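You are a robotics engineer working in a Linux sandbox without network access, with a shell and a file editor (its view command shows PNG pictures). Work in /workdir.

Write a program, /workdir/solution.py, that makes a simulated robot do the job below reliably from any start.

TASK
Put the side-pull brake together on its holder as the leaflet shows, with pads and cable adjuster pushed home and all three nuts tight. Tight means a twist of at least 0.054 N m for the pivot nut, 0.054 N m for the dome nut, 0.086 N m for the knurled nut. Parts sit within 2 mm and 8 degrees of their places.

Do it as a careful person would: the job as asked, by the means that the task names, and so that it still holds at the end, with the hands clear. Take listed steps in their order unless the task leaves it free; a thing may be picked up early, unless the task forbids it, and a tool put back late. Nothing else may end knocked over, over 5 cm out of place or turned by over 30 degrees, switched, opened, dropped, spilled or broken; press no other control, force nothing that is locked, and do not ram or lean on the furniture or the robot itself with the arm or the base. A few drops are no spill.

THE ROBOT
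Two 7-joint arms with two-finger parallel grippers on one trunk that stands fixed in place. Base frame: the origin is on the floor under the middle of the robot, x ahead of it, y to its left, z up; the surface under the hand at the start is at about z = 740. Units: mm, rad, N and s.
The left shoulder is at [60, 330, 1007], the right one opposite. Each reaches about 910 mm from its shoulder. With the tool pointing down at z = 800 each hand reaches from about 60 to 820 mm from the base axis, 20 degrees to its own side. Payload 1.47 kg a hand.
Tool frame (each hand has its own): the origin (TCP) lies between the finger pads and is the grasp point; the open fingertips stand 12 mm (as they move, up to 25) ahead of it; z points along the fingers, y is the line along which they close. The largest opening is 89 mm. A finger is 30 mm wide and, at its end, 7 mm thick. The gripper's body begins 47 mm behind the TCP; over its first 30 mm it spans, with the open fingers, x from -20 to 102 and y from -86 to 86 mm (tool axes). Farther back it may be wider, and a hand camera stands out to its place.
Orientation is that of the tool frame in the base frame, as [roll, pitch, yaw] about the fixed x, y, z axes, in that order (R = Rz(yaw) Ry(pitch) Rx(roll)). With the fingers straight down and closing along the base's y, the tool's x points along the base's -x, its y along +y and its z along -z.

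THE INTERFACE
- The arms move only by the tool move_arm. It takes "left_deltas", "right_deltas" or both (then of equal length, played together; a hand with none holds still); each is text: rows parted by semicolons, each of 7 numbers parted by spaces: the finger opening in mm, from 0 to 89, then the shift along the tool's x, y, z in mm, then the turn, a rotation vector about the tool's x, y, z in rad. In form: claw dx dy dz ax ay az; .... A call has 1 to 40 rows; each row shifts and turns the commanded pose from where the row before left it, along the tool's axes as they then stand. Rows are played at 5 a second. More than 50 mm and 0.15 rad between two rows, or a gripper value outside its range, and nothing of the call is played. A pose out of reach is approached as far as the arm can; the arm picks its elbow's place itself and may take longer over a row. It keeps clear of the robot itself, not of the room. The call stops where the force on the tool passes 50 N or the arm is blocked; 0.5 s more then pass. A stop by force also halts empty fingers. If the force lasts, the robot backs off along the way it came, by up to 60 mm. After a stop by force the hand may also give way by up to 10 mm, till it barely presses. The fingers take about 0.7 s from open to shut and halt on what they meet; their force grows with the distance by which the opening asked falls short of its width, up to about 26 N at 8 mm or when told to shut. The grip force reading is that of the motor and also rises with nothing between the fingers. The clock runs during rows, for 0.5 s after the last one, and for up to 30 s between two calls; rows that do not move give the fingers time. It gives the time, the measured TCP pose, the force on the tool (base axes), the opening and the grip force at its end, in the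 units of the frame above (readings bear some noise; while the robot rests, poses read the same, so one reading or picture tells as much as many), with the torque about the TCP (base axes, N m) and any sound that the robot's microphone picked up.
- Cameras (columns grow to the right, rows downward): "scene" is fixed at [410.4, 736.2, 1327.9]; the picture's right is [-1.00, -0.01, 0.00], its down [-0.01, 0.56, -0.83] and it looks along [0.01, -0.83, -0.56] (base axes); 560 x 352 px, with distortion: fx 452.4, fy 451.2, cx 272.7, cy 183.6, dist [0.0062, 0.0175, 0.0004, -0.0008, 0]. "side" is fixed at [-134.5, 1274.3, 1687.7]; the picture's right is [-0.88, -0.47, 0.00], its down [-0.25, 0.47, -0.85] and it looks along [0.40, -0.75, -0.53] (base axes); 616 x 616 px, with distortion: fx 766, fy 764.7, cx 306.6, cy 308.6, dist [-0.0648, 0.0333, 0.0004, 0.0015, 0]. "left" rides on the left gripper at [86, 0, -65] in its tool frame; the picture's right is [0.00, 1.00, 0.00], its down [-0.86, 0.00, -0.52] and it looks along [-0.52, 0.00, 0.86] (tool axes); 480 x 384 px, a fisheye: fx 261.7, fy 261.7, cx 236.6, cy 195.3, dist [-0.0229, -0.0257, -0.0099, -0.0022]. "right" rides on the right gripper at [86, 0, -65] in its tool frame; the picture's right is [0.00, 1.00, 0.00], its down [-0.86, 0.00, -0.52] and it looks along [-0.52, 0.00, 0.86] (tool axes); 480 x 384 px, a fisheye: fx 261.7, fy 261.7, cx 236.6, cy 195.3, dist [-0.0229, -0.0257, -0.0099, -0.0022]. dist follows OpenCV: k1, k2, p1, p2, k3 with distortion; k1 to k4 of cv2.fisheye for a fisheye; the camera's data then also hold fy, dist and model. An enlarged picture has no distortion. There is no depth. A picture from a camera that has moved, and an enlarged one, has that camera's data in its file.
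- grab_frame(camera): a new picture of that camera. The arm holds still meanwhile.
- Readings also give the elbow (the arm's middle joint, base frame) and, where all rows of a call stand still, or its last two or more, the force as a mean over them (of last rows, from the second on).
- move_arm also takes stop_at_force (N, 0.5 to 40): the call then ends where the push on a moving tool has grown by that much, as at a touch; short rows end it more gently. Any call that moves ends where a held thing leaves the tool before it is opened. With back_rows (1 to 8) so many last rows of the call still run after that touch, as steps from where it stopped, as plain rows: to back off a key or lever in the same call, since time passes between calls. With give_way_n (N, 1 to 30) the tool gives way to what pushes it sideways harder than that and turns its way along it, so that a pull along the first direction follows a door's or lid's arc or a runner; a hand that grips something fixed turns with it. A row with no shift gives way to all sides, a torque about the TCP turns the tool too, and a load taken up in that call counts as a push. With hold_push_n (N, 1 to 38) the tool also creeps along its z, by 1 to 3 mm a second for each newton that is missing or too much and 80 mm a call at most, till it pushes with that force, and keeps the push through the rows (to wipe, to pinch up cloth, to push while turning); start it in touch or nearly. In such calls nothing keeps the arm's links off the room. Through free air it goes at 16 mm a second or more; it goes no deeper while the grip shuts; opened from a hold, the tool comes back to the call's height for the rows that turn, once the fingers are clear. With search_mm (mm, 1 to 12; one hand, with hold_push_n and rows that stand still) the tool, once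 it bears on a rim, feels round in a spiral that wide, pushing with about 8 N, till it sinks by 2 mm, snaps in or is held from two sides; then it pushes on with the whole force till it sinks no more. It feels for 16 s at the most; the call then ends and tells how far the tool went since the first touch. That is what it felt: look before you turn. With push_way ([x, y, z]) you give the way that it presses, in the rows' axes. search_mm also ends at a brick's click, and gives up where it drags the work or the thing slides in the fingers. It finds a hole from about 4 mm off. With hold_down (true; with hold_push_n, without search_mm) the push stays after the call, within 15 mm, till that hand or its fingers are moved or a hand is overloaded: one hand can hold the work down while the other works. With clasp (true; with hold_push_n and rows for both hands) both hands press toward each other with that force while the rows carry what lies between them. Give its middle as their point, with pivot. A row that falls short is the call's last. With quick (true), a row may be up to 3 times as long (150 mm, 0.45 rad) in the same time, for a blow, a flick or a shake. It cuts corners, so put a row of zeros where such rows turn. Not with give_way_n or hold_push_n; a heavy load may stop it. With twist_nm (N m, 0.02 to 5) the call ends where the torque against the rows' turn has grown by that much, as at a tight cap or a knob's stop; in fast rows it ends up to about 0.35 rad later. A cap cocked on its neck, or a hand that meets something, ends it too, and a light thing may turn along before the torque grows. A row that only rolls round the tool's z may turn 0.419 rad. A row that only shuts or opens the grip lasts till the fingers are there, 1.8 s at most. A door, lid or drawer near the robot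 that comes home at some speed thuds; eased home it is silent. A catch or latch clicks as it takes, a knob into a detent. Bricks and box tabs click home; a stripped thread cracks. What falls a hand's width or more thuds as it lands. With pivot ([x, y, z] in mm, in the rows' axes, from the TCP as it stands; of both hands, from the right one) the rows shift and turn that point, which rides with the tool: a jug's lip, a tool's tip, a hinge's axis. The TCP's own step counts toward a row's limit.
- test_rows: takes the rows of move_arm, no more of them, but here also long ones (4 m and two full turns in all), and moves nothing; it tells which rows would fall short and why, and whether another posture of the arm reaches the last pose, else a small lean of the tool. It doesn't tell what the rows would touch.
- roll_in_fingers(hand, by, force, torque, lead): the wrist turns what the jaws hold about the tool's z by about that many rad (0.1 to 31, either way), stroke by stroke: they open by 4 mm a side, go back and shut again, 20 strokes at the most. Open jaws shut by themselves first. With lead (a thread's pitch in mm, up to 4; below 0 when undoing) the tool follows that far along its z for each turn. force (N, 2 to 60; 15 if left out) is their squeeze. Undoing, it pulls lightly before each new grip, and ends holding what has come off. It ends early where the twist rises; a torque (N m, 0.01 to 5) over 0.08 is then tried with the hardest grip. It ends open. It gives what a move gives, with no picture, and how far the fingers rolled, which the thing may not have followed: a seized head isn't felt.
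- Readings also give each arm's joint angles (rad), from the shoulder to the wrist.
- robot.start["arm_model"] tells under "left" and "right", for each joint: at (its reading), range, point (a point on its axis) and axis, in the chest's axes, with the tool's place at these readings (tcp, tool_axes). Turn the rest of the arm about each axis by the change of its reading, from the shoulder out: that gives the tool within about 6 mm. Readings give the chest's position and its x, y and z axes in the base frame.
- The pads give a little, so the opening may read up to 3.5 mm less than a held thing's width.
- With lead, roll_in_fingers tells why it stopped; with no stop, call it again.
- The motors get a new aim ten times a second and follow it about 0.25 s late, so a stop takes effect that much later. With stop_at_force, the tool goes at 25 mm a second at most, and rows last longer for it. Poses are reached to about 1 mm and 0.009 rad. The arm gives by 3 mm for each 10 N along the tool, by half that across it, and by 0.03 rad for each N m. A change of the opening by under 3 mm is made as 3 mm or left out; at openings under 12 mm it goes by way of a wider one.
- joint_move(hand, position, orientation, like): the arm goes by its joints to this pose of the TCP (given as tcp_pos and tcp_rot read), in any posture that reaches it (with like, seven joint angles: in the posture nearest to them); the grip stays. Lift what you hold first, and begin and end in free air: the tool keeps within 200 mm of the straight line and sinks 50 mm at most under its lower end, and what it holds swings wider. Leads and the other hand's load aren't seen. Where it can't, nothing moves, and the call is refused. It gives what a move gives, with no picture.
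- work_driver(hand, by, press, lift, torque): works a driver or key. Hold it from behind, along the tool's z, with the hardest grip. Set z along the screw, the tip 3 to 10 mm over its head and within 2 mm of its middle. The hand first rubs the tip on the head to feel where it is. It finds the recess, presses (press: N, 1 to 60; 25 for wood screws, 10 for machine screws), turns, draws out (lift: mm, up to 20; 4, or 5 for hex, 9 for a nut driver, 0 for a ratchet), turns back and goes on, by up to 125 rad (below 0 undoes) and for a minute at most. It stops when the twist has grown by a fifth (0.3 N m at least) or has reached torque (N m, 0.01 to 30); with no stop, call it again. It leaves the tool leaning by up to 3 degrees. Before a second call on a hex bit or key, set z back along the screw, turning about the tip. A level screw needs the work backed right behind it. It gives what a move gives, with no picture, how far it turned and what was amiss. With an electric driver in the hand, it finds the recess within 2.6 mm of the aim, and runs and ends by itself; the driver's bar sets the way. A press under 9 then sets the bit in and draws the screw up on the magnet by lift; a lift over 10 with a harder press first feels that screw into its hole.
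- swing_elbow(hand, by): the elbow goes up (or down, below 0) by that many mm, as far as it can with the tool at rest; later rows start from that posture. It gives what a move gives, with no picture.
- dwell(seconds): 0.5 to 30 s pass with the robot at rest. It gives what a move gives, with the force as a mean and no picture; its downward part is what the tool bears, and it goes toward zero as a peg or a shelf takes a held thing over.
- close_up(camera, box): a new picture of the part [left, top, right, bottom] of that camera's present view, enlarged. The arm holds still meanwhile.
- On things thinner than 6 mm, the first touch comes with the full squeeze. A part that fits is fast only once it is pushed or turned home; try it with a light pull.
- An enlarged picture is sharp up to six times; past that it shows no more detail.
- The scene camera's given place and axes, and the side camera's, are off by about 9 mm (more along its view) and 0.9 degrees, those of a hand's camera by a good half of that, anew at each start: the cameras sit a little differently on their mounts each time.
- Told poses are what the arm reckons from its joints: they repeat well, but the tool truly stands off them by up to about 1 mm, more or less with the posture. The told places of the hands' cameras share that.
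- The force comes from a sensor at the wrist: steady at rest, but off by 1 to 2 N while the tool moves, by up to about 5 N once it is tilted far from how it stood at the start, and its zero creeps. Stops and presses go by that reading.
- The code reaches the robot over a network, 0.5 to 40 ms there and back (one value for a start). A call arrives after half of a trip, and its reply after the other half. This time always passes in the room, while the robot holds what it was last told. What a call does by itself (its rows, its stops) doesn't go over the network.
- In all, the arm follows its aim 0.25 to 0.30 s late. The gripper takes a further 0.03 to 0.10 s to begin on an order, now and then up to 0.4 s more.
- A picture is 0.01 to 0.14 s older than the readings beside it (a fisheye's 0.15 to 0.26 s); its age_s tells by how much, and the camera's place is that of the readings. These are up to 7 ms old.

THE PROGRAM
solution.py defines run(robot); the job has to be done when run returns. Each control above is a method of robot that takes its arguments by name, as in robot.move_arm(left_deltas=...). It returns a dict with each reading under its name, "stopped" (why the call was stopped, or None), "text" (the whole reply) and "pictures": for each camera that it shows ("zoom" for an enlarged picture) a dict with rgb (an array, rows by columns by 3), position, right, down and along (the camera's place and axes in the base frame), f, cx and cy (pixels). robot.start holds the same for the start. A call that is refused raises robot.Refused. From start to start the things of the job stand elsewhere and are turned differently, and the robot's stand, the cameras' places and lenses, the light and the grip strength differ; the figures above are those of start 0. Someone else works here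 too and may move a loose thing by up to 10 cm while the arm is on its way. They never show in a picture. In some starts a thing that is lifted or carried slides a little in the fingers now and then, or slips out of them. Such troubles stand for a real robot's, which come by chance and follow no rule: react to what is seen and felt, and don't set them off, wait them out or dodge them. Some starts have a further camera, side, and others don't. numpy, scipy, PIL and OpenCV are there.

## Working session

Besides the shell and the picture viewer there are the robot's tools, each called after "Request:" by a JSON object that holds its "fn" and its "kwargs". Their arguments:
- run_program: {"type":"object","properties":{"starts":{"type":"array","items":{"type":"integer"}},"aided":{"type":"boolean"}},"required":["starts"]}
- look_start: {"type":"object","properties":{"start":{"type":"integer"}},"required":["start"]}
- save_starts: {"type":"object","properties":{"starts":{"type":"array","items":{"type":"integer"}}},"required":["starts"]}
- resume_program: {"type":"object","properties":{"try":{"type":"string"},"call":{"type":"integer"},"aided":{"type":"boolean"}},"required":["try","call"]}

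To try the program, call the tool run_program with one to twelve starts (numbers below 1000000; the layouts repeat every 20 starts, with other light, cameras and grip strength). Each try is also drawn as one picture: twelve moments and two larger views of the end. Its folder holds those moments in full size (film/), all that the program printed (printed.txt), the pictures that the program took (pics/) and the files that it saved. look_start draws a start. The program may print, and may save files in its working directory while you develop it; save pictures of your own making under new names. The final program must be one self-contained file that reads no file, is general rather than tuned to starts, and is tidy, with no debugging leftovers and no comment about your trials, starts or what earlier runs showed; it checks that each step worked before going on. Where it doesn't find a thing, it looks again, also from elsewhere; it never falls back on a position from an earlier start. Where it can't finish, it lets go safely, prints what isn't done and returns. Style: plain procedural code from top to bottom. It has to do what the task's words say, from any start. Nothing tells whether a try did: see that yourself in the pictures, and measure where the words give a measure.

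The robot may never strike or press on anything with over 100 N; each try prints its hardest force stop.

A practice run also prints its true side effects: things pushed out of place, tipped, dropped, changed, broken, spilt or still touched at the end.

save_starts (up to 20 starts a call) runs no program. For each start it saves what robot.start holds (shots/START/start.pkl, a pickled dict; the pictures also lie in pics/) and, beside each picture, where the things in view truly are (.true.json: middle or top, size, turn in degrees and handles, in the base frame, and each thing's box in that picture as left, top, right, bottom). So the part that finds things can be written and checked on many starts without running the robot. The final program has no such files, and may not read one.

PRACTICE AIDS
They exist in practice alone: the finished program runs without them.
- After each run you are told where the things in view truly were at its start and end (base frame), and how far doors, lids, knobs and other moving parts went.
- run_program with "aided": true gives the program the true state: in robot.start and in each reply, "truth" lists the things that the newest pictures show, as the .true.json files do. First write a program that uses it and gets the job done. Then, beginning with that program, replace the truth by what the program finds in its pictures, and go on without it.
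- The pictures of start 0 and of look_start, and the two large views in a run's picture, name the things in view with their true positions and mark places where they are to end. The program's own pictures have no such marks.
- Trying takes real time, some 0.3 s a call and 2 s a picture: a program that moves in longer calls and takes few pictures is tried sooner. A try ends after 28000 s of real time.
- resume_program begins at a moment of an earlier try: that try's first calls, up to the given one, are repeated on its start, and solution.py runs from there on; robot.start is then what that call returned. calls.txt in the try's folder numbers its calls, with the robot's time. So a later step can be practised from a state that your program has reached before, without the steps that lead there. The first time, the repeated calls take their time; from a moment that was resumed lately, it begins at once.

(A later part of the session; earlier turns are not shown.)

```bash
cd /workdir && cat src/f_find.py
```

```text
# ---------------------------------------------------------------- finding parts

def ramp(value, none, full):
    return np.clip((value - none) / (full - none), 0, 1)


def likeness(hand, view, colour):
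    """How much each pixel looks like a colour, judged against the board's colour."""
    if colour not in view:
        light, red, yellow = np.moveaxis(chroma(view["rgb"]) - hand.board, 2, 0)
        warm = red + yellow
        not_blue = ramp(warm, -0.85, -0.68)
        if colour == "red":
            share = ramp(red - 0.5 * yellow, 0.25, 0.5)
        elif colour == "brass":
            share = ramp(yellow - 0.5 * np.abs(red), 0.04, 0.22)
        elif colour == "grey":
            share = ramp(warm, -0.12, -0.32) * not_blue * ramp(red, 0.1, 0) * ramp(light, -0.45, -0.05)
        else:
            share = np.minimum(ramp(warm, -0.05, -0.22) * not_blue * ramp(light, -0.1, -0.35),
                               ramp(-light / 0.35 - warm / 0.2, 2.1, 4.0))
        view[colour] = share.astype(np.float32)
    return view[colour]


def site_in(hand, view):
    return inv(view["cam"]) @ hand.site


def paint(canvas, view, shape, T, scale=1.0, corner=(0, 0)):
    """Fills the silhouette of a shape whose frame in the camera's frame is T."""
    for loft in shape:
        seen = apply(T, loft)
        if seen[..., 2].min() > 10:
            uv = np.round((project(view, seen) - corner) * scale * 8).astype(np.int32)
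            for k in range(len(uv) - 1):
                cv2.fillConvexPoly(canvas, cv2.convexHull(uv[k:k + 2].reshape(-1, 2)), 1, cv2.LINE_8, 3)
    return canvas


def covers(hand, view, part, near, radius):
    """The things that may hide a part: the fingers, the holder and the parts within radius of a place."""
    C = site_in(hand, view)
    return own_fingers(hand, view) + [
        (p.model, C @ p.pose) for p in [world.holder] + world.parts if p is not part and p.pose is not None
        and np.linalg.norm(centre(p.model, p.pose) - near) < p.model["radius"] + radius]


def centre(model, T):
    return apply(T, model["middle"])


def unexplained(hand, view, colour, known):
    """The likeness of a colour, without the known things."""
    mask = np.zeros(view["rgb"].shape[:2], np.uint8)
    for model, T in known:
        shape = model["shape"][1:] if model is HOLDER else model["shape"]
        paint(mask, view, shape, T)
    return likeness(hand, view, colour) * (1 - cv2.dilate(mask, np.ones((5, 5))))


def contrast_mask(inside, border):
    """Weights that give the mean within a silhouette less the mean just around it."""
    around = cv2.dilate(inside, cv2.getStructuringElement(cv2.MORPH_ELLIPSE, (2 * border + 1,) * 2)) - inside
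    return (inside / max(inside.sum(), 1) - around / max(around.sum(), 1)).astype(np.float32)


def refine(hand, part, pose, views, spread, reaches=(8, 5, 3, 3), colour=None):
    """Fits a part's pose on the site to views; spread is along and about the site's axes."""
    middle = centre(part.model, pose)
    known = [covers(hand, view, part, middle, part.model["radius"] + 40) + [(SLAB, site_in(hand, view))]
             for view in views]

    def moved(q):
        return shift(*middle) @ nudge(q) @ shift(*-middle) @ pose

    def sights(q):
        return [(v, part.model, shift(*error) @ site_in(hand, v) @ moved(q), k)
                for v, k, error in zip(views, known, [(0, 0), *q[6:].reshape(-1, 2)])]

    # Each further view is from another posture of the arm, with a small error of its own.
    spread = np.r_[spread, [0.6, 0.6] * (len(views) - 1)]
    q, quality = fit(sights, 0 * spread, spread, reaches, 7 if colour else 4, colour)
    return moved(q), quality


def colour_match(hand, part, pose, views):
    """How well a part's silhouette stands out in its colour, from about 0 to 1."""
    scores = []
    for view in views:
        T = site_in(hand, view) @ pose
        inside = paint(np.zeros(view["rgb"].shape[:2], np.uint8), view, part.model["painted"], T)
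        weights = contrast_mask(inside, int(2 * view["f"] / np.linalg.norm(T[:3, 3])) + 1)
        known = covers(hand, view, part, centre(part.model, pose), part.model["radius"] + 40)
        scores.append((weights * unexplained(hand, view, COLOURS[part.kind], known)).sum())
    return float(np.mean(scores))


def judge(hand, part, pose, views, spread, reaches=(12, 8, 5, 3, 3)):
    """A fitted pose and a score of how well both the edges and the colour agree with it."""
    pose, quality = refine(hand, part, pose, views, spread, reaches)
    return pose, np.cbrt(quality ** 2 * max(colour_match(hand, part, pose, views), 0))


def rough_poses(hand, part, views, guess, upset):
    """The best places near guess for each way in which a part may lie, best first."""
    model = part.model
    pitch, reach = model["radius"] / 20, 14 + model["radius"] / 3
    top = 50 if floor_at(guess) > 0 else 17
    steps = np.arange(-reach, reach, max(pitch, 1.0))
    grid = np.stack(np.meshgrid(guess[0] + steps, guess[1] + steps, np.arange(-10, top, max(pitch, 1.5))), -1)
    grid = grid.reshape(-1, 3)
    foot = np.r_[guess[:2], floor_at(guess)]
    afloat = 0 if part.kind in ARMS else 0.1 * ramp(np.abs(grid[:, 2] - floor_at(grid)), 1.5, 5)
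    poses = []
    for T in resting_turns(part.kind, upset):
        low = apply(T, model["points"])[:, 2].min()
        poses.append(shift(*foot - np.r_[centre(model, T)[:2], low]) @ T)
    maps = []
    for view in views:
        C = site_in(hand, view)
        scale = np.linalg.norm(apply(C, foot)) / view["f"] / pitch
        offsets = np.round((project(view, apply(C, grid)) - project(view, apply(C, foot))) * scale).astype(int)
        first = offsets.min(0)
        corner = project(view, apply(C, foot + Z * min(model["radius"], 16))) - 36 / scale
        share = unexplained(hand, view, COLOURS[part.kind], covers(hand, view, part, foot, model["radius"] + 70))
        share = cv2.GaussianBlur(share, (0, 0), 0.4 / scale)
        crop = cv2.warpAffine(share, np.c_[np.eye(2) * scale, -corner * scale - first],
                              [int(n) for n in offsets.max(0) - first + 72])
        maps.append((view, C, scale, corner, crop, offsets - first))
    found = []
    for T in poses:
        total = -afloat * len(views)
        for view, C, scale, corner, crop, offsets in maps:
            inside = paint(np.zeros((72, 72), np.uint8), view, model["painted"], C @ T, scale, corner)
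            total = total + cv2.matchTemplate(crop, contrast_mask(inside, 3), cv2.TM_CCORR)[offsets[:, 1], offsets[:, 0]]
        found.append((total.max() / len(views), shift(*grid[total.argmax()] - foot) @ T))
    return sorted(found, key=lambda f: -f[0])


def clearance(part, pose):
    """How far a part is over the floor or the peg that it would rest on."""
    points = apply(pose, part.model["points"])
    gaps = [(points[:, 2] - floor_at(points)).min()]
    if any(np.linalg.norm(centre(part.model, pose)[:2] - peg) < 14 for peg in PEGS.values()):
        gaps += [points[:, 2].min() - PEG_TOP, points[:, 2].min() - PEG_TOP - 4]
    return min(gaps, key=abs)


def recognise(hand, part, views, guess, upset=False):
    """The likeliest pose of a part near guess, and a score that is over about 0.45 where it is the part."""
    best, tried = (0.0, None), []
    for rough, pose in rough_poses(hand, part, views, guess, upset):
        face = 0 if part.kind in ARMS else tuple(pose[2, :3].round(1))
        if rough < 0.15 or tried.count(face) >= {"spring": 24, "red": 8, "silver": 8}.get(part.kind, 3):
            continue
        tried.append(face)
        if part.kind in ARMS:
            pose, _ = refine(hand, part, pose, views, (4, 4, 4, 0.2, 0.2, 0.2), (26, 18, 12, 8), COLOURS[part.kind])
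        pose, score = judge(hand, part, pose, views, (3, 3, 3, 0.12, 0.12, 0.15), (14, 10, 7, 5, 3, 3))
        if part.kind not in ARMS:
            score *= 1 - 0.2 * ramp(abs(clearance(part, pose)), 2, 6)
        best = max(best, (score, pose), key=lambda b: b[0])
    return best


def settled(hand, part, pose, views):
    """The pose of a small part, made to rest exactly on what is under it and fitted again."""
    pose = righted(part.kind, pose)
    if part.kind in ARMS:
        return pose
    middle = centre(part.model, pose)
    upright = tilt(pose) < (0.06 if part.kind == "pad" else 0.14)
    rest = shift(*middle) @ swing(pose[:3, 2], Z) @ shift(*-middle) @ pose if upright else pose
    gap, lean = clearance(part, rest), 1e-5 if upright else 0.05
    if abs(gap) > 3.5:
        return pose
    return refine(hand, part, raised(rest, -gap), views, (2, 2, 1e-3, lean, lean, 0.05))[0]


def blobs(hand, view, colour, radius):
    """Places (strength, point) where something of a colour and about this radius lies that isn't known yet."""
    known = covers(hand, view, None, np.zeros(3), 1000)
    if world.leaflet is not None:
        known.append((LEAFLET, site_in(hand, view) @ world.leaflet))
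    per_mm = view["f"] / (view["cam"][2, 3] - hand.site[2, 3])

    def disc(mm):
        return cv2.getStructuringElement(cv2.MORPH_ELLIPSE, (int(mm * per_mm) | 1,) * 2)

    share = cv2.morphologyEx(unexplained(hand, view, colour, known), cv2.MORPH_OPEN, disc(2.5))
    share = share - cv2.morphologyEx(likeness(hand, view, colour), cv2.MORPH_OPEN, disc(28))
    size = min(0.45 * radius, 17)
    share = cv2.GaussianBlur(np.maximum(share, 0), (0, 0), size * per_mm) * max(size / 8, 1)
    peaks = np.argwhere((share >= cv2.dilate(share, disc(3 * size))) & (share > 0.12))
    points = apply(inv(hand.site), on_level(view, peaks[:, ::-1], hand.site[2, 3] + 5))
    return [(share[v, u] * (0.4 if leaflet_at(p, 4) > -BOARD_THICK else 1), p) for (v, u), p in zip(peaks, points)
            if BOARD[0] - 68 < p[0] < BOARD[1] + 140 and 8 < min(u, v) and max(u, v) < len(share) - 8]


def nearest_hand(place):
    y = apply(world.hands[0].site, place)[1]
    return max(world.hands, key=lambda hand: hand.side * y + 100 * (hand is world.busy))


def examine(wanted, place, upset):
    """Looks closely at a place from several sides and takes note of the wanted part that lies there, if one does."""
    hand, views, results = nearest_hand(place), [], [(0.0, None, None, None)]
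    half = max(part.model["radius"] for part in wanted) + 30
    kinds = {part.kind: part for part in reversed(wanted)}
    for yaws in ((0, 0.5, 3.1), (1.9, 1.5, 2.4, 1.1), (3.4, 3.0, 2.6, 0.9)):
        if view := go_look(hand, place, half, 220, yaws, 0.1):
            results += [(*recognise(hand, part, [other, view], place, rare), part, [other, view]) for other in views
                        for part in kinds.values() for rare in {False, upset and part.kind in ARMS}]
            views.append(view)
            note("examined", hand.name, place.round(), [(r[2].kind, round(r[0], 2)) for r in results[1:]], view["n"])
        score, pose, part, pair = max(results, key=lambda r: r[0])
        if len(views) > 1 and not 0.26 < score < 0.58:
            break
    if score < 0.45:
        return
    rivals = {p.kind: p for p in world.parts if not p.fitted and COLOURS[p.kind] == COLOURS[part.kind]
              and p.kind not in (*kinds, *ARMS) and part.kind not in ARMS}
    if all(recognise(hand, rival, pair, place)[0] < score + 0.08 for rival in rivals.values()):
        part.pose = settled(hand, part, pose, pair)
        note("  found", part.name, apply(hand.site, centre(part.model, part.pose)).round(1), round(np.degrees(tilt(part.pose))))


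def survey(hand, places=None, yaws=(0, 0.8, 1.6, 2.4, 3.1)):
    """Wide views of some places, or of the hand's half of the table."""
    places = places or [(x, hand.side * y, 0) for x, y in ((75, 90), (75, 280), (-125, 280), (-125, 90))]
    return [(hand, view) for view in (go_look(hand, place, 135, 340, yaws, 0.3) for place in places) if view]


def find_leaflet(views):
    """Notes where the leaflet stands, from the edges of its bright face."""
    def sights(q):
        T = shift(q[0], q[1], -BOARD_THICK) @ turn(Z, q[2])
        return [(view, LEAFLET, site_in(hand, view) @ T, own_fingers(hand, view)) for hand, view in views]

    for hand, view in views:
        view["bright"] = ramp(chroma(view["rgb"])[..., 0] - hand.board[0], -0.6, 0.1).astype(np.float32)
    rough = [fit(sights, (x, y, 0), (20, 20, 0.1), (60, 40, 25, 12), 16, "bright")
             for x in (145, 175) for y in range(-120, 121, 40)]
    q = max(rough, key=lambda t: t[1])[0]
    q, quality = fit(sights, q, (5, 5, 0.02), (12, 8, 5, 3), 8)
    note("leaflet", q.round(2), round(quality, 2), [round(r[1], 2) for r in rough])
    if quality > 0.5:
        world.leaflet = shift(q[0], q[1], -BOARD_THICK) @ turn(Z, q[2])


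def search(views, wanted, thorough=False):
    """Looks closely at whatever in the wide views might be one of the wanted parts."""
    for colour in ("brass", "black", "grey", "red"):
        seen = []
        while len(seen) < 5 and (missing := [p for p in wanted if p.pose is None and COLOURS[p.kind] == colour]):
            radii = {60 if p.kind in ARMS else min(p.model["radius"], 12) for p in missing}
            found = [(strength, point) for hand, view in views for radius in radii
                     for strength, point in blobs(hand, view, colour, radius)
                     if (thorough or strength > 0.25) and all(np.linalg.norm(point - p) > 14 for p in seen)]
            if not found:
                break
            note("blobs", colour, [(round(s, 2), p[:2].round()) for s, p in sorted(found, key=lambda b: -b[0])[:4]])
            seen.append(max(found, key=lambda blob: blob[0])[1])
            examine(missing, seen[-1], thorough)


def seat_of(part):
    return part.carrier.pose @ part.seat


def off_seat(part, point):
    """How far a point is from the line along which a part goes onto its seat, and how far back along it."""
    offset = apply(inv(part.carrier.pose), point) - part.seat[:3, 3]
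    return np.linalg.norm(np.cross(offset, part.back)), offset @ part.back


def on_its_way(part, pose):
    """Whether a part at this pose is already on its pin or in its slot."""
    aside, out = off_seat(part, pose[:3, 3])
    return aside < 2.5 and -3 < out < part.travel


def sight_fitted(hand, part, view, outs):
    """A score and the pose of a part on its pin or in its slot, tried at these distances from its seat."""
    tries = []
    for out in outs:
        for angle in (0, 0.35, 0.7) if part.kind in ("nut", "dome") else (0,):
            pose = part.carrier.pose @ shift(*part.back * out) @ part.seat @ turn(Z, angle)
            spread = np.r_[0.7 + 0.8 * part.back, 0.02, 0.08 if part.kind == "adjuster" else 0.02,
                           0.15 if part.kind in NUTS else 0.03]
            pose, quality = refine(hand, part, pose, [view], spread, (12, 8, 5, 3, 3))
            inside = paint(np.zeros(view["rgb"].shape[:2], np.uint8), view, part.model["painted"], site_in(hand, view) @ pose)
            colour = (likeness(hand, view, COLOURS[part.kind]) * inside).sum() / max(inside.sum(), 1)
            tries.append((np.sqrt(quality * colour), pose))
    score, pose = max(tries, key=lambda t: t[0])
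    note("seat", part.name, round(score, 2), (inv(seat_of(part)) @ pose)[:3, 3].round(2), np.degrees(rotvec(inv(seat_of(part)) @ pose)).round(1), view["n"])
    return score, pose


def look_at_seat(hand, part):
    """Looks for a part on or over its seat from up to two sides; None if it isn't there."""
    score, pose = 0, None
    for yaws in ((1.6, 1.1, 2.1), (0, 3.1, 0.5)):
        if score < 0.66 and (view := go_look(hand, centre(part.model, seat_of(part)), part.model["radius"] + 25, 170, yaws, 0.2)):
            score, pose = max((score, pose), sight_fitted(hand, part, view, np.arange(0, part.travel, 2.5)), key=lambda t: t[0])
    return pose if score > (0.52 if part.kind in ARMS + ("pad",) else 0.42) else None


def locate(part):
    """Finds a part again: on its seat or close to where it last was, else anywhere on the table."""
    hands = world.hands
    if part.last is not None:
        hand = nearest_hand(part.last)
        hands = sorted(hands, key=lambda h: h is not hand)
        place = np.r_[part.last[:2], floor_at(part.last) + 5]
        if np.linalg.norm((part.last - centre(part.model, seat_of(part)))[:2]) < 30:
            part.pose = look_at_seat(hand, part)
        else:
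            examine([part], place, True)
        if part.pose is None:
            search(survey(hand, [place]), [part], part.kind in ARMS)
    for yaws, thorough in (((0, 0.8, 1.6, 2.4, 3.1), part.kind in ARMS), ((2.4, 1.6, 3.1, 0.8), True)):
        for hand in hands:
            if part.pose is None:
                search(survey(hand, None, yaws), [part], thorough)
    if part.pose is None:
        raise Trouble(f"the {part.name} was not found")
```

```bash
cd /workdir && cat src/g_plan.py src/i_job.py
```

```text
# ---------------------------------------------------------------- choosing grips

MAP_CORNER, MAP_SIZE = np.array([-340, -440]), (880, 640)

# Where a part may be gripped: the point between the pads, the heading of the fingers' flat side (degrees), the
# part's width there, how far the fingertips reach past the point, and a cost.
GRIPS = {
    "spacer": [((0, 0, 4), a, 18, 2.5, 0) for a in range(0, 180, 15)],
    "knurled": [((0, 0, 4), a, 16, 1.8, 0) for a in range(0, 180, 15)],
    "nut": [((0, 0, 2.5), a, 10, 1.6, 0) for a in (0, 60, 120)],
    "dome": [((0, 0, 2.5), a, 10, 1.6, 0) for a in (0, 60, 120)],
    "spring": [((1.4, 0, 3), 90, 18.8, 3, 0)],
    "red": [((0, 0, 3), 76, 17.9, 3.8, 0), ((0.8, 29, 3), 93, 13.1, 3.8, 2),
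            ((-7.6, -15.5, 3), 64, 17.3, 3.8, 1), ((-13.5, -23.3, 3), 44, 16.9, 3.8, 1.5),
            ((-18.5, -26.7, 3), 33, 17.5, 3.8, 2.5)],
    "silver": [((-13.8, 23.2, 3), 137, 17, 3.8, 0), ((-18.5, 26.7, 3), 147, 17.5, 3.8, 1),
               ((25.5, 33, 3), 70, 13.6, 3.8, 1)],
    "pad": [((0, 0, 38), 90, 13, 4, 0)],
    "adjuster": [((17.2, 0, 0), 0, 13, 2.5, 0)],
}
for kind, across in (("brass", 16.6), ("nylon", 16.8), ("steel", 14.8)):
    GRIPS[kind] = [((0, 0, 1), a, across, depth, cost) for a in range(0, 180, 15) for depth, cost in ((3.3, 0), (1, 3))]

# Where a part may be gripped from any slant, to be moved or turned over: the point, the heading and the width.
HANDLES = {kind: [GRIPS[kind][0][:3]] for kind in ROUND + ("spring",)}
HANDLES["nut"] = HANDLES["dome"] = [((0, 0, 2.5), a, 11.6 if a % 60 else 10) for a in range(0, 180, 30)]
HANDLES["pad"] = [((0, 0, 32), 90, 13), ((2, 0, 32), 0, 11.5)]
HANDLES["adjuster"] = [((6.5, 0, 0), 0, 13)]
HANDLES["red"] = [((0, 0, 3), 76, 17.9), ((SHOE_X, -21.8, 14), 0, 8.5), ((SHOE_X, -21.8, -9), 0, 8.5),
                  ((SHOE_X, -26.1, 3), 0, 17)]
HANDLES["silver"] = [((30, 56.5, 2.8), 90, 12), ((SHOE_X, 21.8, -9), 0, 8.5), ((SHOE_X, 26.1, 3), 0, 17)]
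RESTS = {"red": swing((-0.28, -0.03, 0.96), Z), "silver": swing((-0.33, 0.22, 0.92), Z)}


def relief(without):
    """Height maps of the site without one part: widened a little, and widened by a comfortable margin."""
    cells = np.mgrid[:MAP_SIZE[0], :MAP_SIZE[1]][::-1].transpose(1, 2, 0) + MAP_CORNER
    heights = floor_at(cells).astype(np.float32)
    shape = placed(world.holder.pose, HOLDER["shape"][1:]) + RACK["shape"]
    for part in world.parts:
        if part is not without and part.pose is not None:
            shape = shape + placed(part.pose, part.model["shape"])
    bands = [loft[k:k + 2].reshape(-1, 3) for loft in shape for k in range(len(loft) - 1)]
    tops = np.full(MAP_SIZE, -99, np.float32)
    for band in sorted(bands, key=lambda b: b[:, 2].max()):
        cv2.fillConvexPoly(tops, cv2.convexHull(np.round(band[:, :2] - MAP_CORNER).astype(np.int32)), band[:, 2].max())
    heights = np.maximum(heights, tops)
    return [np.maximum(cv2.dilate(heights, cv2.getStructuringElement(cv2.MORPH_ELLIPSE, (n, n))),
                       leaflet_at(cells, margin)) for n, margin in ((3, 2), (9, 12))]


def overlap(heights, points):
    """How far points would have to rise to be clear of a height map."""
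    cell = np.clip(np.round(points[:, 1::-1] - MAP_CORNER[::-1]).astype(int), 0, np.array(MAP_SIZE) - 1)
    return float((heights[cell[:, 0], cell[:, 1]] - points[:, 2]).max())


def crowding(maps, points):
    """The cost of how near the hand comes to other things."""
    tight, roomy = overlap(maps[0], points), overlap(maps[1], points)
    return 30 * max(tight - 0.3, 0) + 1.5 * max(tight + 1, 0) + 0.6 * min(max(roomy - max(tight, 0), 0), 8)


def lean_of(T):
    """How many degrees a tool frame is from pointing straight down."""
    return 180 - np.degrees(tilt(T))


def awkwardness(hand, T):
    """The cost of a tool frame's lean and of its yaw."""
    lean, yaw = lean_of(T), hand.side * yaw_of(hand, T)
    return (lean / 25) ** 2 + 100 * max(lean - 66, 0) + 3 * max(0.2 - yaw, 0) + 2 * max(yaw - 3.3, 0)


def flipped(kind, T):
    middle = MODELS[kind]["middle"]
    return T @ shift(*middle) @ turn(X, np.pi) @ shift(*-middle)


def righted(kind, T):
    """The most upright of the poses that look the same as T."""
    if kind == "adjuster":
        up = T[2, :3]
        return T @ turn(X, np.arctan2(-up[1], up[2]))
    if T[2, 2] < 0 and kind not in ARMS + ("dome",):
        T = flipped(kind, T)
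    if kind in ROUND and tilt(T) > 0.02:
        T = T @ turn(Z, heading(T[2, :2]))
    return T


def twins(kind, T):
    """Poses that look the same as T and give other slanted grips."""
    if kind in ROUND and tilt(T) < 0.1:
        return [T @ turn(Z, a) for a in np.arange(4) * np.pi / 4]
    return [T, flipped(kind, T)] if tilt(T) > 0.6 and kind not in ARMS + ("dome", "adjuster") else [T]


def grip_frame(point, yaw, gap, depth, pitch=0.0, aside=0.0):
    return (shift(*point) @ turn(Z, np.radians(yaw)) @ turn(Y, np.radians(pitch)) @ DOWN
            @ shift(aside, 0, depth - tip(gap)))


def fitting_grips(kind):
    """Grips (tool frame in the part's frame, width, cost) with which a part can be fitted."""
    variants = [(0, 0, 0)]
    if kind in ARMS:
        variants += [(pitch, 0, 3) for pitch in (-7, 7)]
    elif kind in WASHERS + ("spacer", "pad"):
        variants += [(0, aside, 1.5 + abs(aside) / 6) for aside in (-11, -6, 6, 11)]
    grips = [(grip_frame(point, yaw + half, gap, depth, pitch, aside), gap, cost + extra)
             for point, yaw, gap, depth, cost in GRIPS[kind] for half in (0, 180) for pitch, aside, extra in variants]
    # A hole that lies far beyond the fingers, and to one side, is hidden from the camera.
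    return [(G, gap, cost + 4 * (inv(G)[0, 3] < -20 and abs(inv(G)[1, 3]) > 9)) for G, gap, cost in grips]


def handling_grips(kind):
    """Grips with which a part can be moved, and in which only the pads touch it."""
    grips, depths = [], (4, 6) if kind in ARMS else (1, 3) if kind in WASHERS else (2, 4)
    for point, yaw, gap in HANDLES[kind]:
        middles, halves = hand_boxes(gap + 1.5)
        for half, pitch, depth, aside in product((0, 180), range(-165, 181, 15), depths, (-12.5, -8, 0, 8, 12.5)):
            G = grip_frame(point, yaw + half, gap, depth, pitch, aside)
            if not (np.abs(apply(inv(G), MODELS[kind]["points"])[:, None] - middles) < halves).all(2).any():
                grips.append((G, gap, abs(aside) / 12 + 2 * (depth == depths[0])))
    return grips


def takeable(hand, pose, grips, maps):
    """The grips that reach a part at this pose, each with its cost and its opening, cheapest first."""
    found = []
    for G, gap, cost in grips:
        T = pose @ G
        cost += awkwardness(hand, T)
        if cost < 40 and abs(T[2, 1]) < 0.6:
            extra, opening = min((extra + crowding(maps, apply(T, hand_points(opening))), opening)
                                 for opening, extra in ((round(gap + 8), 0), (round(gap + 4), 2.5)))
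            found.append((cost + extra, G, gap, opening))
    return sorted((f for f in found if f[0] < 40), key=lambda f: f[0])


def seat_turns(part):
    """The poses on its seat that are all right for a part."""
    if part.kind in ROUND + NUTS:
        return [seat_of(part) @ turn(Z, a) for a in np.arange(24) * np.pi / 12]
    return [seat_of(part)]


def fitting_plans(hand, part, maps):
    """Ways for a hand to take a part and fit it."""
    plans, best_yaw = [], 3.1 if part.kind in NUTS and hand.side > 0 else 1.6
    for cost, G, gap, opening in takeable(hand, part.pose, fitting_grips(part.kind), maps)[:60]:
        points = apply(G, hand_points(gap + 6))
        options = []
        for S in seat_turns(part):
            lift = max(overlap(maps[0], apply(S, points)) + 0.5, 0) if part.kind in WASHERS else 0
            S = raised(S, min(lift, 3.5))
            yaw = hand.side * yaw_of(hand, S @ G)
            options.append((crowding(maps, apply(S, points)) + awkwardness(hand, S @ G) + abs(yaw - best_yaw), S))
        extra, S = min(options, key=lambda o: o[0])
        plans.append(SimpleNamespace(hand=hand, cost=cost + extra, pose=part.pose, grip=G, gap=gap, opening=opening,
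                                     goal=S, fits=True))
    return plans


def free_spot(maps, near, radius):
    """The nearest place on the bare board with room around it."""
    bare = (np.abs(maps[0]) < 0.01).astype(np.uint8)
    room = cv2.distanceTransform(bare, cv2.DIST_L2, 3)
    cells = np.argwhere(room >= min(radius, room.max()))[:, ::-1] + MAP_CORNER
    return np.r_[cells[np.linalg.norm(cells - near[:2], axis=1).argmin()], 0]


def grounded(part, pose):
    """The same turn of a part, with its middle over the origin and its lowest point at height 0."""
    return shift(*-np.r_[centre(part.model, pose)[:2], apply(pose, part.model["points"])[:, 2].min()]) @ pose


def moving_plans(hand, part, maps, grips, stands, drop):
    """Ways for a hand to take a part and let it go on a free spot, or at most drop mm over it.

    stands(pose, grip) lists how the part may be turned then, each with a cost.
    """
    ways, plans = [], []
    for pose in twins(part.kind, part.pose):
        for cost, G, gap, opening in takeable(hand, pose, grips, maps):
            for U, extra in stands(pose, G):
                U = grounded(part, U)
                lift = max(1 - apply(U @ G, hand_points(gap + 8))[:, 2].min(), 0)
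                extra += lift / 2 + 50 * max(lift - drop, 0)
                ways.append(SimpleNamespace(hand=hand, cost=cost + extra, pose=pose, grip=G, gap=gap, opening=opening,
                                            goal=raised(U, lift), fits=False))
    spot = free_spot(maps, centre(part.model, part.pose), part.model["radius"] + 22)
    for way in sorted(ways, key=lambda w: w.cost + (lean_of(w.goal @ w.grip) / 25) ** 2)[:40]:
        for angle in np.arange(12) * np.pi / 6:
            goal = shift(*spot) @ turn(Z, angle) @ way.goal
            T = goal @ way.grip
            outward = T[:2, 2] @ unit((1, -0.5 * hand.side))
            cost = way.cost + awkwardness(hand, T) + crowding(maps, apply(T, hand_points(way.gap + 8))) - 2 * outward
            plans.append(SimpleNamespace(**dict(vars(way), cost=cost, goal=goal)))
    return plans


def turning_plans(hand, part, maps):
    """Ways to set a part down upright, or so nearly that it tips the right way."""
    leans, drop = {"pad": ((0,), 0.5), "dome": ((0, 15, 30), 6)}.get(part.kind, ((0, 20, 40), 14))
    rest = RESTS.get(part.kind, np.eye(4))

    def stands(_, G):
        toward_upright = rotvec(swing((rest @ G)[:3, 2], -Z)) / max(lean_of(rest @ G), 1)
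        return [(turn(toward_upright, lean) @ rest, lean / 12) for lean in leans
                if 0 <= lean_of(rest @ G) - lean < 66]

    grips = [grip for grip in handling_grips(part.kind) if lean_of(rest @ grip[0]) < 66 + leans[-1]]
    return moving_plans(hand, part, maps, grips, stands, drop)


def shifting_plans(hand, part, maps):
    """Ways to set a part down as it lies where there is more room, its top or its shoe toward the robot."""
    plans = moving_plans(hand, part, maps, handling_grips(part.kind), lambda pose, _: [(pose, 0)], 4)
    for plan in plans:
        plan.cost += 4 + 4 * (-plan.goal[0, 0] if part.kind in ARMS else plan.goal[0, 2])
    return plans


def alike(hand, T, others):
    """How many of the pairs (hand, tool frame) are close to this one."""
    return sum(h is hand and np.linalg.norm(rotvec(inv(F) @ T)) < 0.3 and np.linalg.norm((F - T)[:3, 3]) < 30
               for h, F in others)


def choose(part, planner, limit):
    """The cheapest plan that is in a hand's reach, or None; grips that have been tried count against a plan."""
    maps = relief(part)
    plans = []
    for hand in world.hands:
        across = max(-hand.side * apply(hand.site, centre(part.model, part.pose))[1], 0)
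        for plan in planner(hand, part, maps):
            if plan.cost < limit:
                plan.cost += (across / 40 + 0.5 * (hand is not world.busy)
                              + 3 * alike(hand, hand.site @ plan.pose @ plan.grip, part.tried))
                plans.append(plan)
    failed = []
    for plan in sorted(plans, key=lambda p: p.cost):
        hand = plan.hand
        start, end = hand.site @ plan.pose @ plan.grip, hand.site @ plan.goal @ plan.grip
        if alike(hand, start, failed) or alike(hand, end, failed):
            continue
        take_turn(hand)
        there = route(hand, hand.aim, start @ shift(z=-HOVER)) + [start]
        if not reachable(hand, there):
            failed.append((hand, start))
        elif not reachable(hand, there + route(hand, start, end)):
            failed.append((hand, end))
        else:
            part.tried.append((hand, start))
            note("PLAN", planner.__name__, part.name, hand.name, round(plan.cost, 1), plan.opening, plan.grip[:3, 3].round(1), "yaws", round(yaw_of(hand, start), 2), round(yaw_of(hand, end), 2), "leans", np.degrees(np.arccos(-np.clip([start[2, 2], end[2, 2]], -1, 1))).round(), "z", plan.goal[2, 3].round(1), "unreachable", len(failed))
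            return plan
    note("no plan", planner.__name__, len(plans), len(failed))
    return None


# ---------------------------------------------------------------- the job

def list_parts():
    """The parts in the leaflet's order: what carries each, its seat there, and how far it travels onto it."""
    parts = {"holder": world.holder}
    stack = PLATE_TOP + np.cumsum([0, 8, 6, 2, 6, 2, 6, 2, 5])
    for name, kind, carrier, seat, travel in (
            ("pivot spacer", "spacer", "holder", shift(z=stack[0]), BOLT_TOP - stack[0]),
            ("return spring", "spring", "holder", shift(z=stack[1]), BOLT_TOP - stack[1]),
            ("first brass washer", "brass", "holder", shift(z=stack[2]), BOLT_TOP - stack[2]),
            ("red arm", "red", "holder", shift(z=stack[3]) @ turn(Z, 0.012), BOLT_TOP - stack[3]),
            ("nylon washer", "nylon", "holder", shift(z=stack[4]), BOLT_TOP - stack[4]),
            ("silver arm", "silver", "holder", shift(z=stack[5]) @ turn(Z, -0.012), BOLT_TOP - stack[5]),
            ("second brass washer", "brass", "holder", shift(z=stack[6]), BOLT_TOP - stack[6]),
            ("pivot nut", "nut", "holder", shift(z=stack[7]), BOLT_TOP - stack[7]),
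            ("dome nut", "dome", "holder", shift(z=stack[8]), BOLT_TOP - stack[8]),
            ("red arm's pad", "pad", "red arm", shift(SHOE_X, 6.6 - SHOE_BACK, -14) @ turn(Z, -np.pi / 2), 32),
            ("silver arm's pad", "pad", "silver arm", shift(SHOE_X, SHOE_BACK - 6.6, -22) @ turn(Z, np.pi / 2), 32),
            ("cable adjuster", "adjuster", "silver arm", shift(*BARREL[:3, 3]), 17.8),
            ("cable washer", "steel", "red arm", shift(*STUD, 6), STUD_TOP - 6),
            ("knurled nut", "knurled", "red arm", shift(*STUD, 8), STUD_TOP - 8)):
        home = shift(*PEGS[name], PEG_TOP) if name in PEGS else CRADLE if kind == "adjuster" else None
        parts[name] = SimpleNamespace(name=name, kind=kind, model=MODELS[kind], carrier=parts[carrier], seat=seat,
                                      back=X if kind == "adjuster" else Z, travel=travel, home=home, pose=home,
                                      last=None, tried=[], fitted=False)
    return list(parts.values())[1:]


def is_seated(part):
    if part.pose is None:
        return False
    aside, out = off_seat(part, part.pose[:3, 3])
    askew = np.linalg.norm(rotvec(inv(seat_of(part)) @ part.pose)) if part.kind in KEYED else 0
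    return aside < 2.5 and -2.6 < out < (2.6 if part.kind in WASHERS else 1.5) and askew < 0.1


def aim_off(part):
    return np.eye(4)


def fit_part(part):
    """Takes a part, brings it to its seat, makes it fast there and looks whether it sits right."""
    plan = take(part)
    hand, entered = plan.hand, on_its_way(part, plan.pose)
    if entered:
        way, zero = -(hand.site @ part.carrier.pose)[:3, :3] @ part.back, force(hand)
        seated = shift(*way * off_seat(part, plan.pose[:3, 3])[1]) @ hand.aim
        if part.kind in KEYED or part.kind not in NUTS and slide_home(hand, way, seated, zero) > 5:
            entered = advance(hand, -way, shift(*-way * (part.travel + 2)) @ seated, 2, 8) > 5
    if not entered:
        lift(plan, part)
        seated, zero = guide_in(plan, part)
    if part.kind in NUTS:
        screw_down(plan, part, seated, zero)
    part.last, held = centre(part.model, seat_of(part)), hand.held
    let_go(hand)
    if part.kind == "pad":
        push_pad(hand, apply(seated @ held, 2 * part.model["middle"]))
    elif part.kind == "adjuster":
        # Head and barrel are squeezed together, beside the shank, so that the loose holder takes no push.
        arm = look_over(hand)[0] @ part.carrier.pose
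        pinch(hand, [arm @ grip_frame((36.5, 75.9, 2.8), yaw, 25, 4) for yaw in (90, 270)], (38, 0, 0))
    view = look(hand, apply(hand.site, part.last), part.model["radius"] + 20)
    score, part.pose = sight_fitted(hand, part, view, [0])
    if score < 0.55 or not is_seated(part):
        look_over(hand)
        part.pose = look_at_seat(hand, part)
    if not is_seated(part):
        raise Trouble(f"the {part.name} is not on its seat")


def add_part(part):
    """Sees to it that a part is fitted; one that only rests on its pin may have got there already."""
    if part.pose is None:
        locate(part)
    if part.kind in NUTS + PUSHED or not is_seated(part):
        fit_part(part)
    seat = seat_of(part)
    part.pose, part.fitted = seat @ turn(Z, heading((inv(seat) @ part.pose)[:, 0])), True
    note("DONE", part.name)


def look_over(hand):
    """Measures the holder and the arms from above, and finds the holder anew if it has been moved.

    Returns the site's frame as the view has it, and the view.
    """
    for yaws in ((1.6, 0.8, 0), (0, 2.4, 3.1)):
        if view := go_look(hand, centre(HOLDER, world.holder.pose), 75, 200, yaws, 0.2):
            try:
                return sight_holder(hand, view), view
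            except Trouble:
                found = inv(hand.site) @ find_site(hand)[0]
                carry_along(world.holder, shift(*found[:2, 3]) @ turn(Z, heading(found[:, 0])))
    raise Trouble("the holder was not found")


def finish():
    """Sees to it that the adjuster is still home and that the arms are swung in by the rim block."""
    arms = [p for p in world.parts if p.kind in ARMS]
    adjuster = next(p for p in world.parts if p.kind == "adjuster")
    for attempt in range(5):
        hand = world.busy
        site, view = look_over(hand)
        score, pose = sight_fitted(hand, adjuster, view, (0, 2, 4, 7))
        swings = [side * apply(inv(world.holder.pose) @ arm.pose, (SHOE_X, 0, 0))[1] for side, arm in zip((-1, 1), arms)]
        note("brake", np.round(swings, 2))
        if score < 0.42 or off_seat(adjuster, pose[:3, 3])[1] > 1.1:
            adjuster.pose, adjuster.fitted = pose if score > 0.42 else None, False
            insist(add_part, adjuster)
        elif max(swings) > 0.9 + 0.15 * attempt:
            holder = site @ world.holder.pose
            pinch(hand, [holder @ grip_frame((SHOE_X, 0, 58), yaw, 47, 3) for yaw in (0, 180)], (60, 54, 49, 44))
        else:
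            return
    raise Trouble("the adjuster or the arms do not stay in their places")


def get_clear():
    """After trouble: puts back what the hand still holds, unless it is caught, and takes the hand out of the way."""
    hand = world.busy
    if hand.held is not None:
        part, pose = hand.cargo, inv(hand.site) @ tool(hand) @ hand.held
        part.pose, part.last = None, centre(part.model, pose)
        if width(hand) > 4 and not on_its_way(part, pose):
            spot = free_spot(relief(part), part.last, part.model["radius"] + 22)
            put_down(hand, part, shift(*spot) @ grounded(part, pose) if on_its_way(part, hand.source) else hand.source)
    if hand.opening == 0:
        let_go(hand)
    elif hand.aim[2, 3] < 860:
        move(hand, hand.aim @ shift(z=-HOVER), step=10)


def insist(step, *subjects, tries=5):
    """Does a step; after trouble, gets clear and tries it again."""
    for left in reversed(range(tries)):
        try:
            return step(*subjects)
        except Trouble as trouble:
            note("TROUBLE", trouble)
            for _ in range(3):
                try:
                    get_clear()
                    if step is add_part:
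                        look_over(world.busy)
                    break
                except Trouble as again:
                    note("TROUBLE while getting clear", again)
            if not left:
                raise


def assemble():
    views = []
    for hand in world.hands:
        if read(hand, "joint angles")[6] > 0:
            insist(unwind, hand, tries=2)
    for hand in world.hands:
        insist(calibrate, hand, tries=3)
        views += insist(survey, hand)
    find_leaflet(views)
    insist(search, views, world.parts)
    for part in world.parts:
        insist(add_part, part)
    insist(finish, tries=2)


def run(robot):
    world.robot, world.reply = robot, robot.start
    world.holder = SimpleNamespace(name="holder", kind="holder", model=HOLDER, carrier=None, pose=np.eye(4), fitted=True)
    world.parts = list_parts()
    world.hands = [new_hand("right"), new_hand("left")]
    world.busy = world.hands[1]
    try:
        assemble()
    except Trouble as trouble:
        print(f"Not finished: {trouble}. Not fitted:", ", ".join(p.name for p in world.parts if not p.fitted) or "none")
    try:
        insist(park, world.busy, tries=3)
    except Trouble as trouble:
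        print(f"The hand is not clear of the work: {trouble}.")
```

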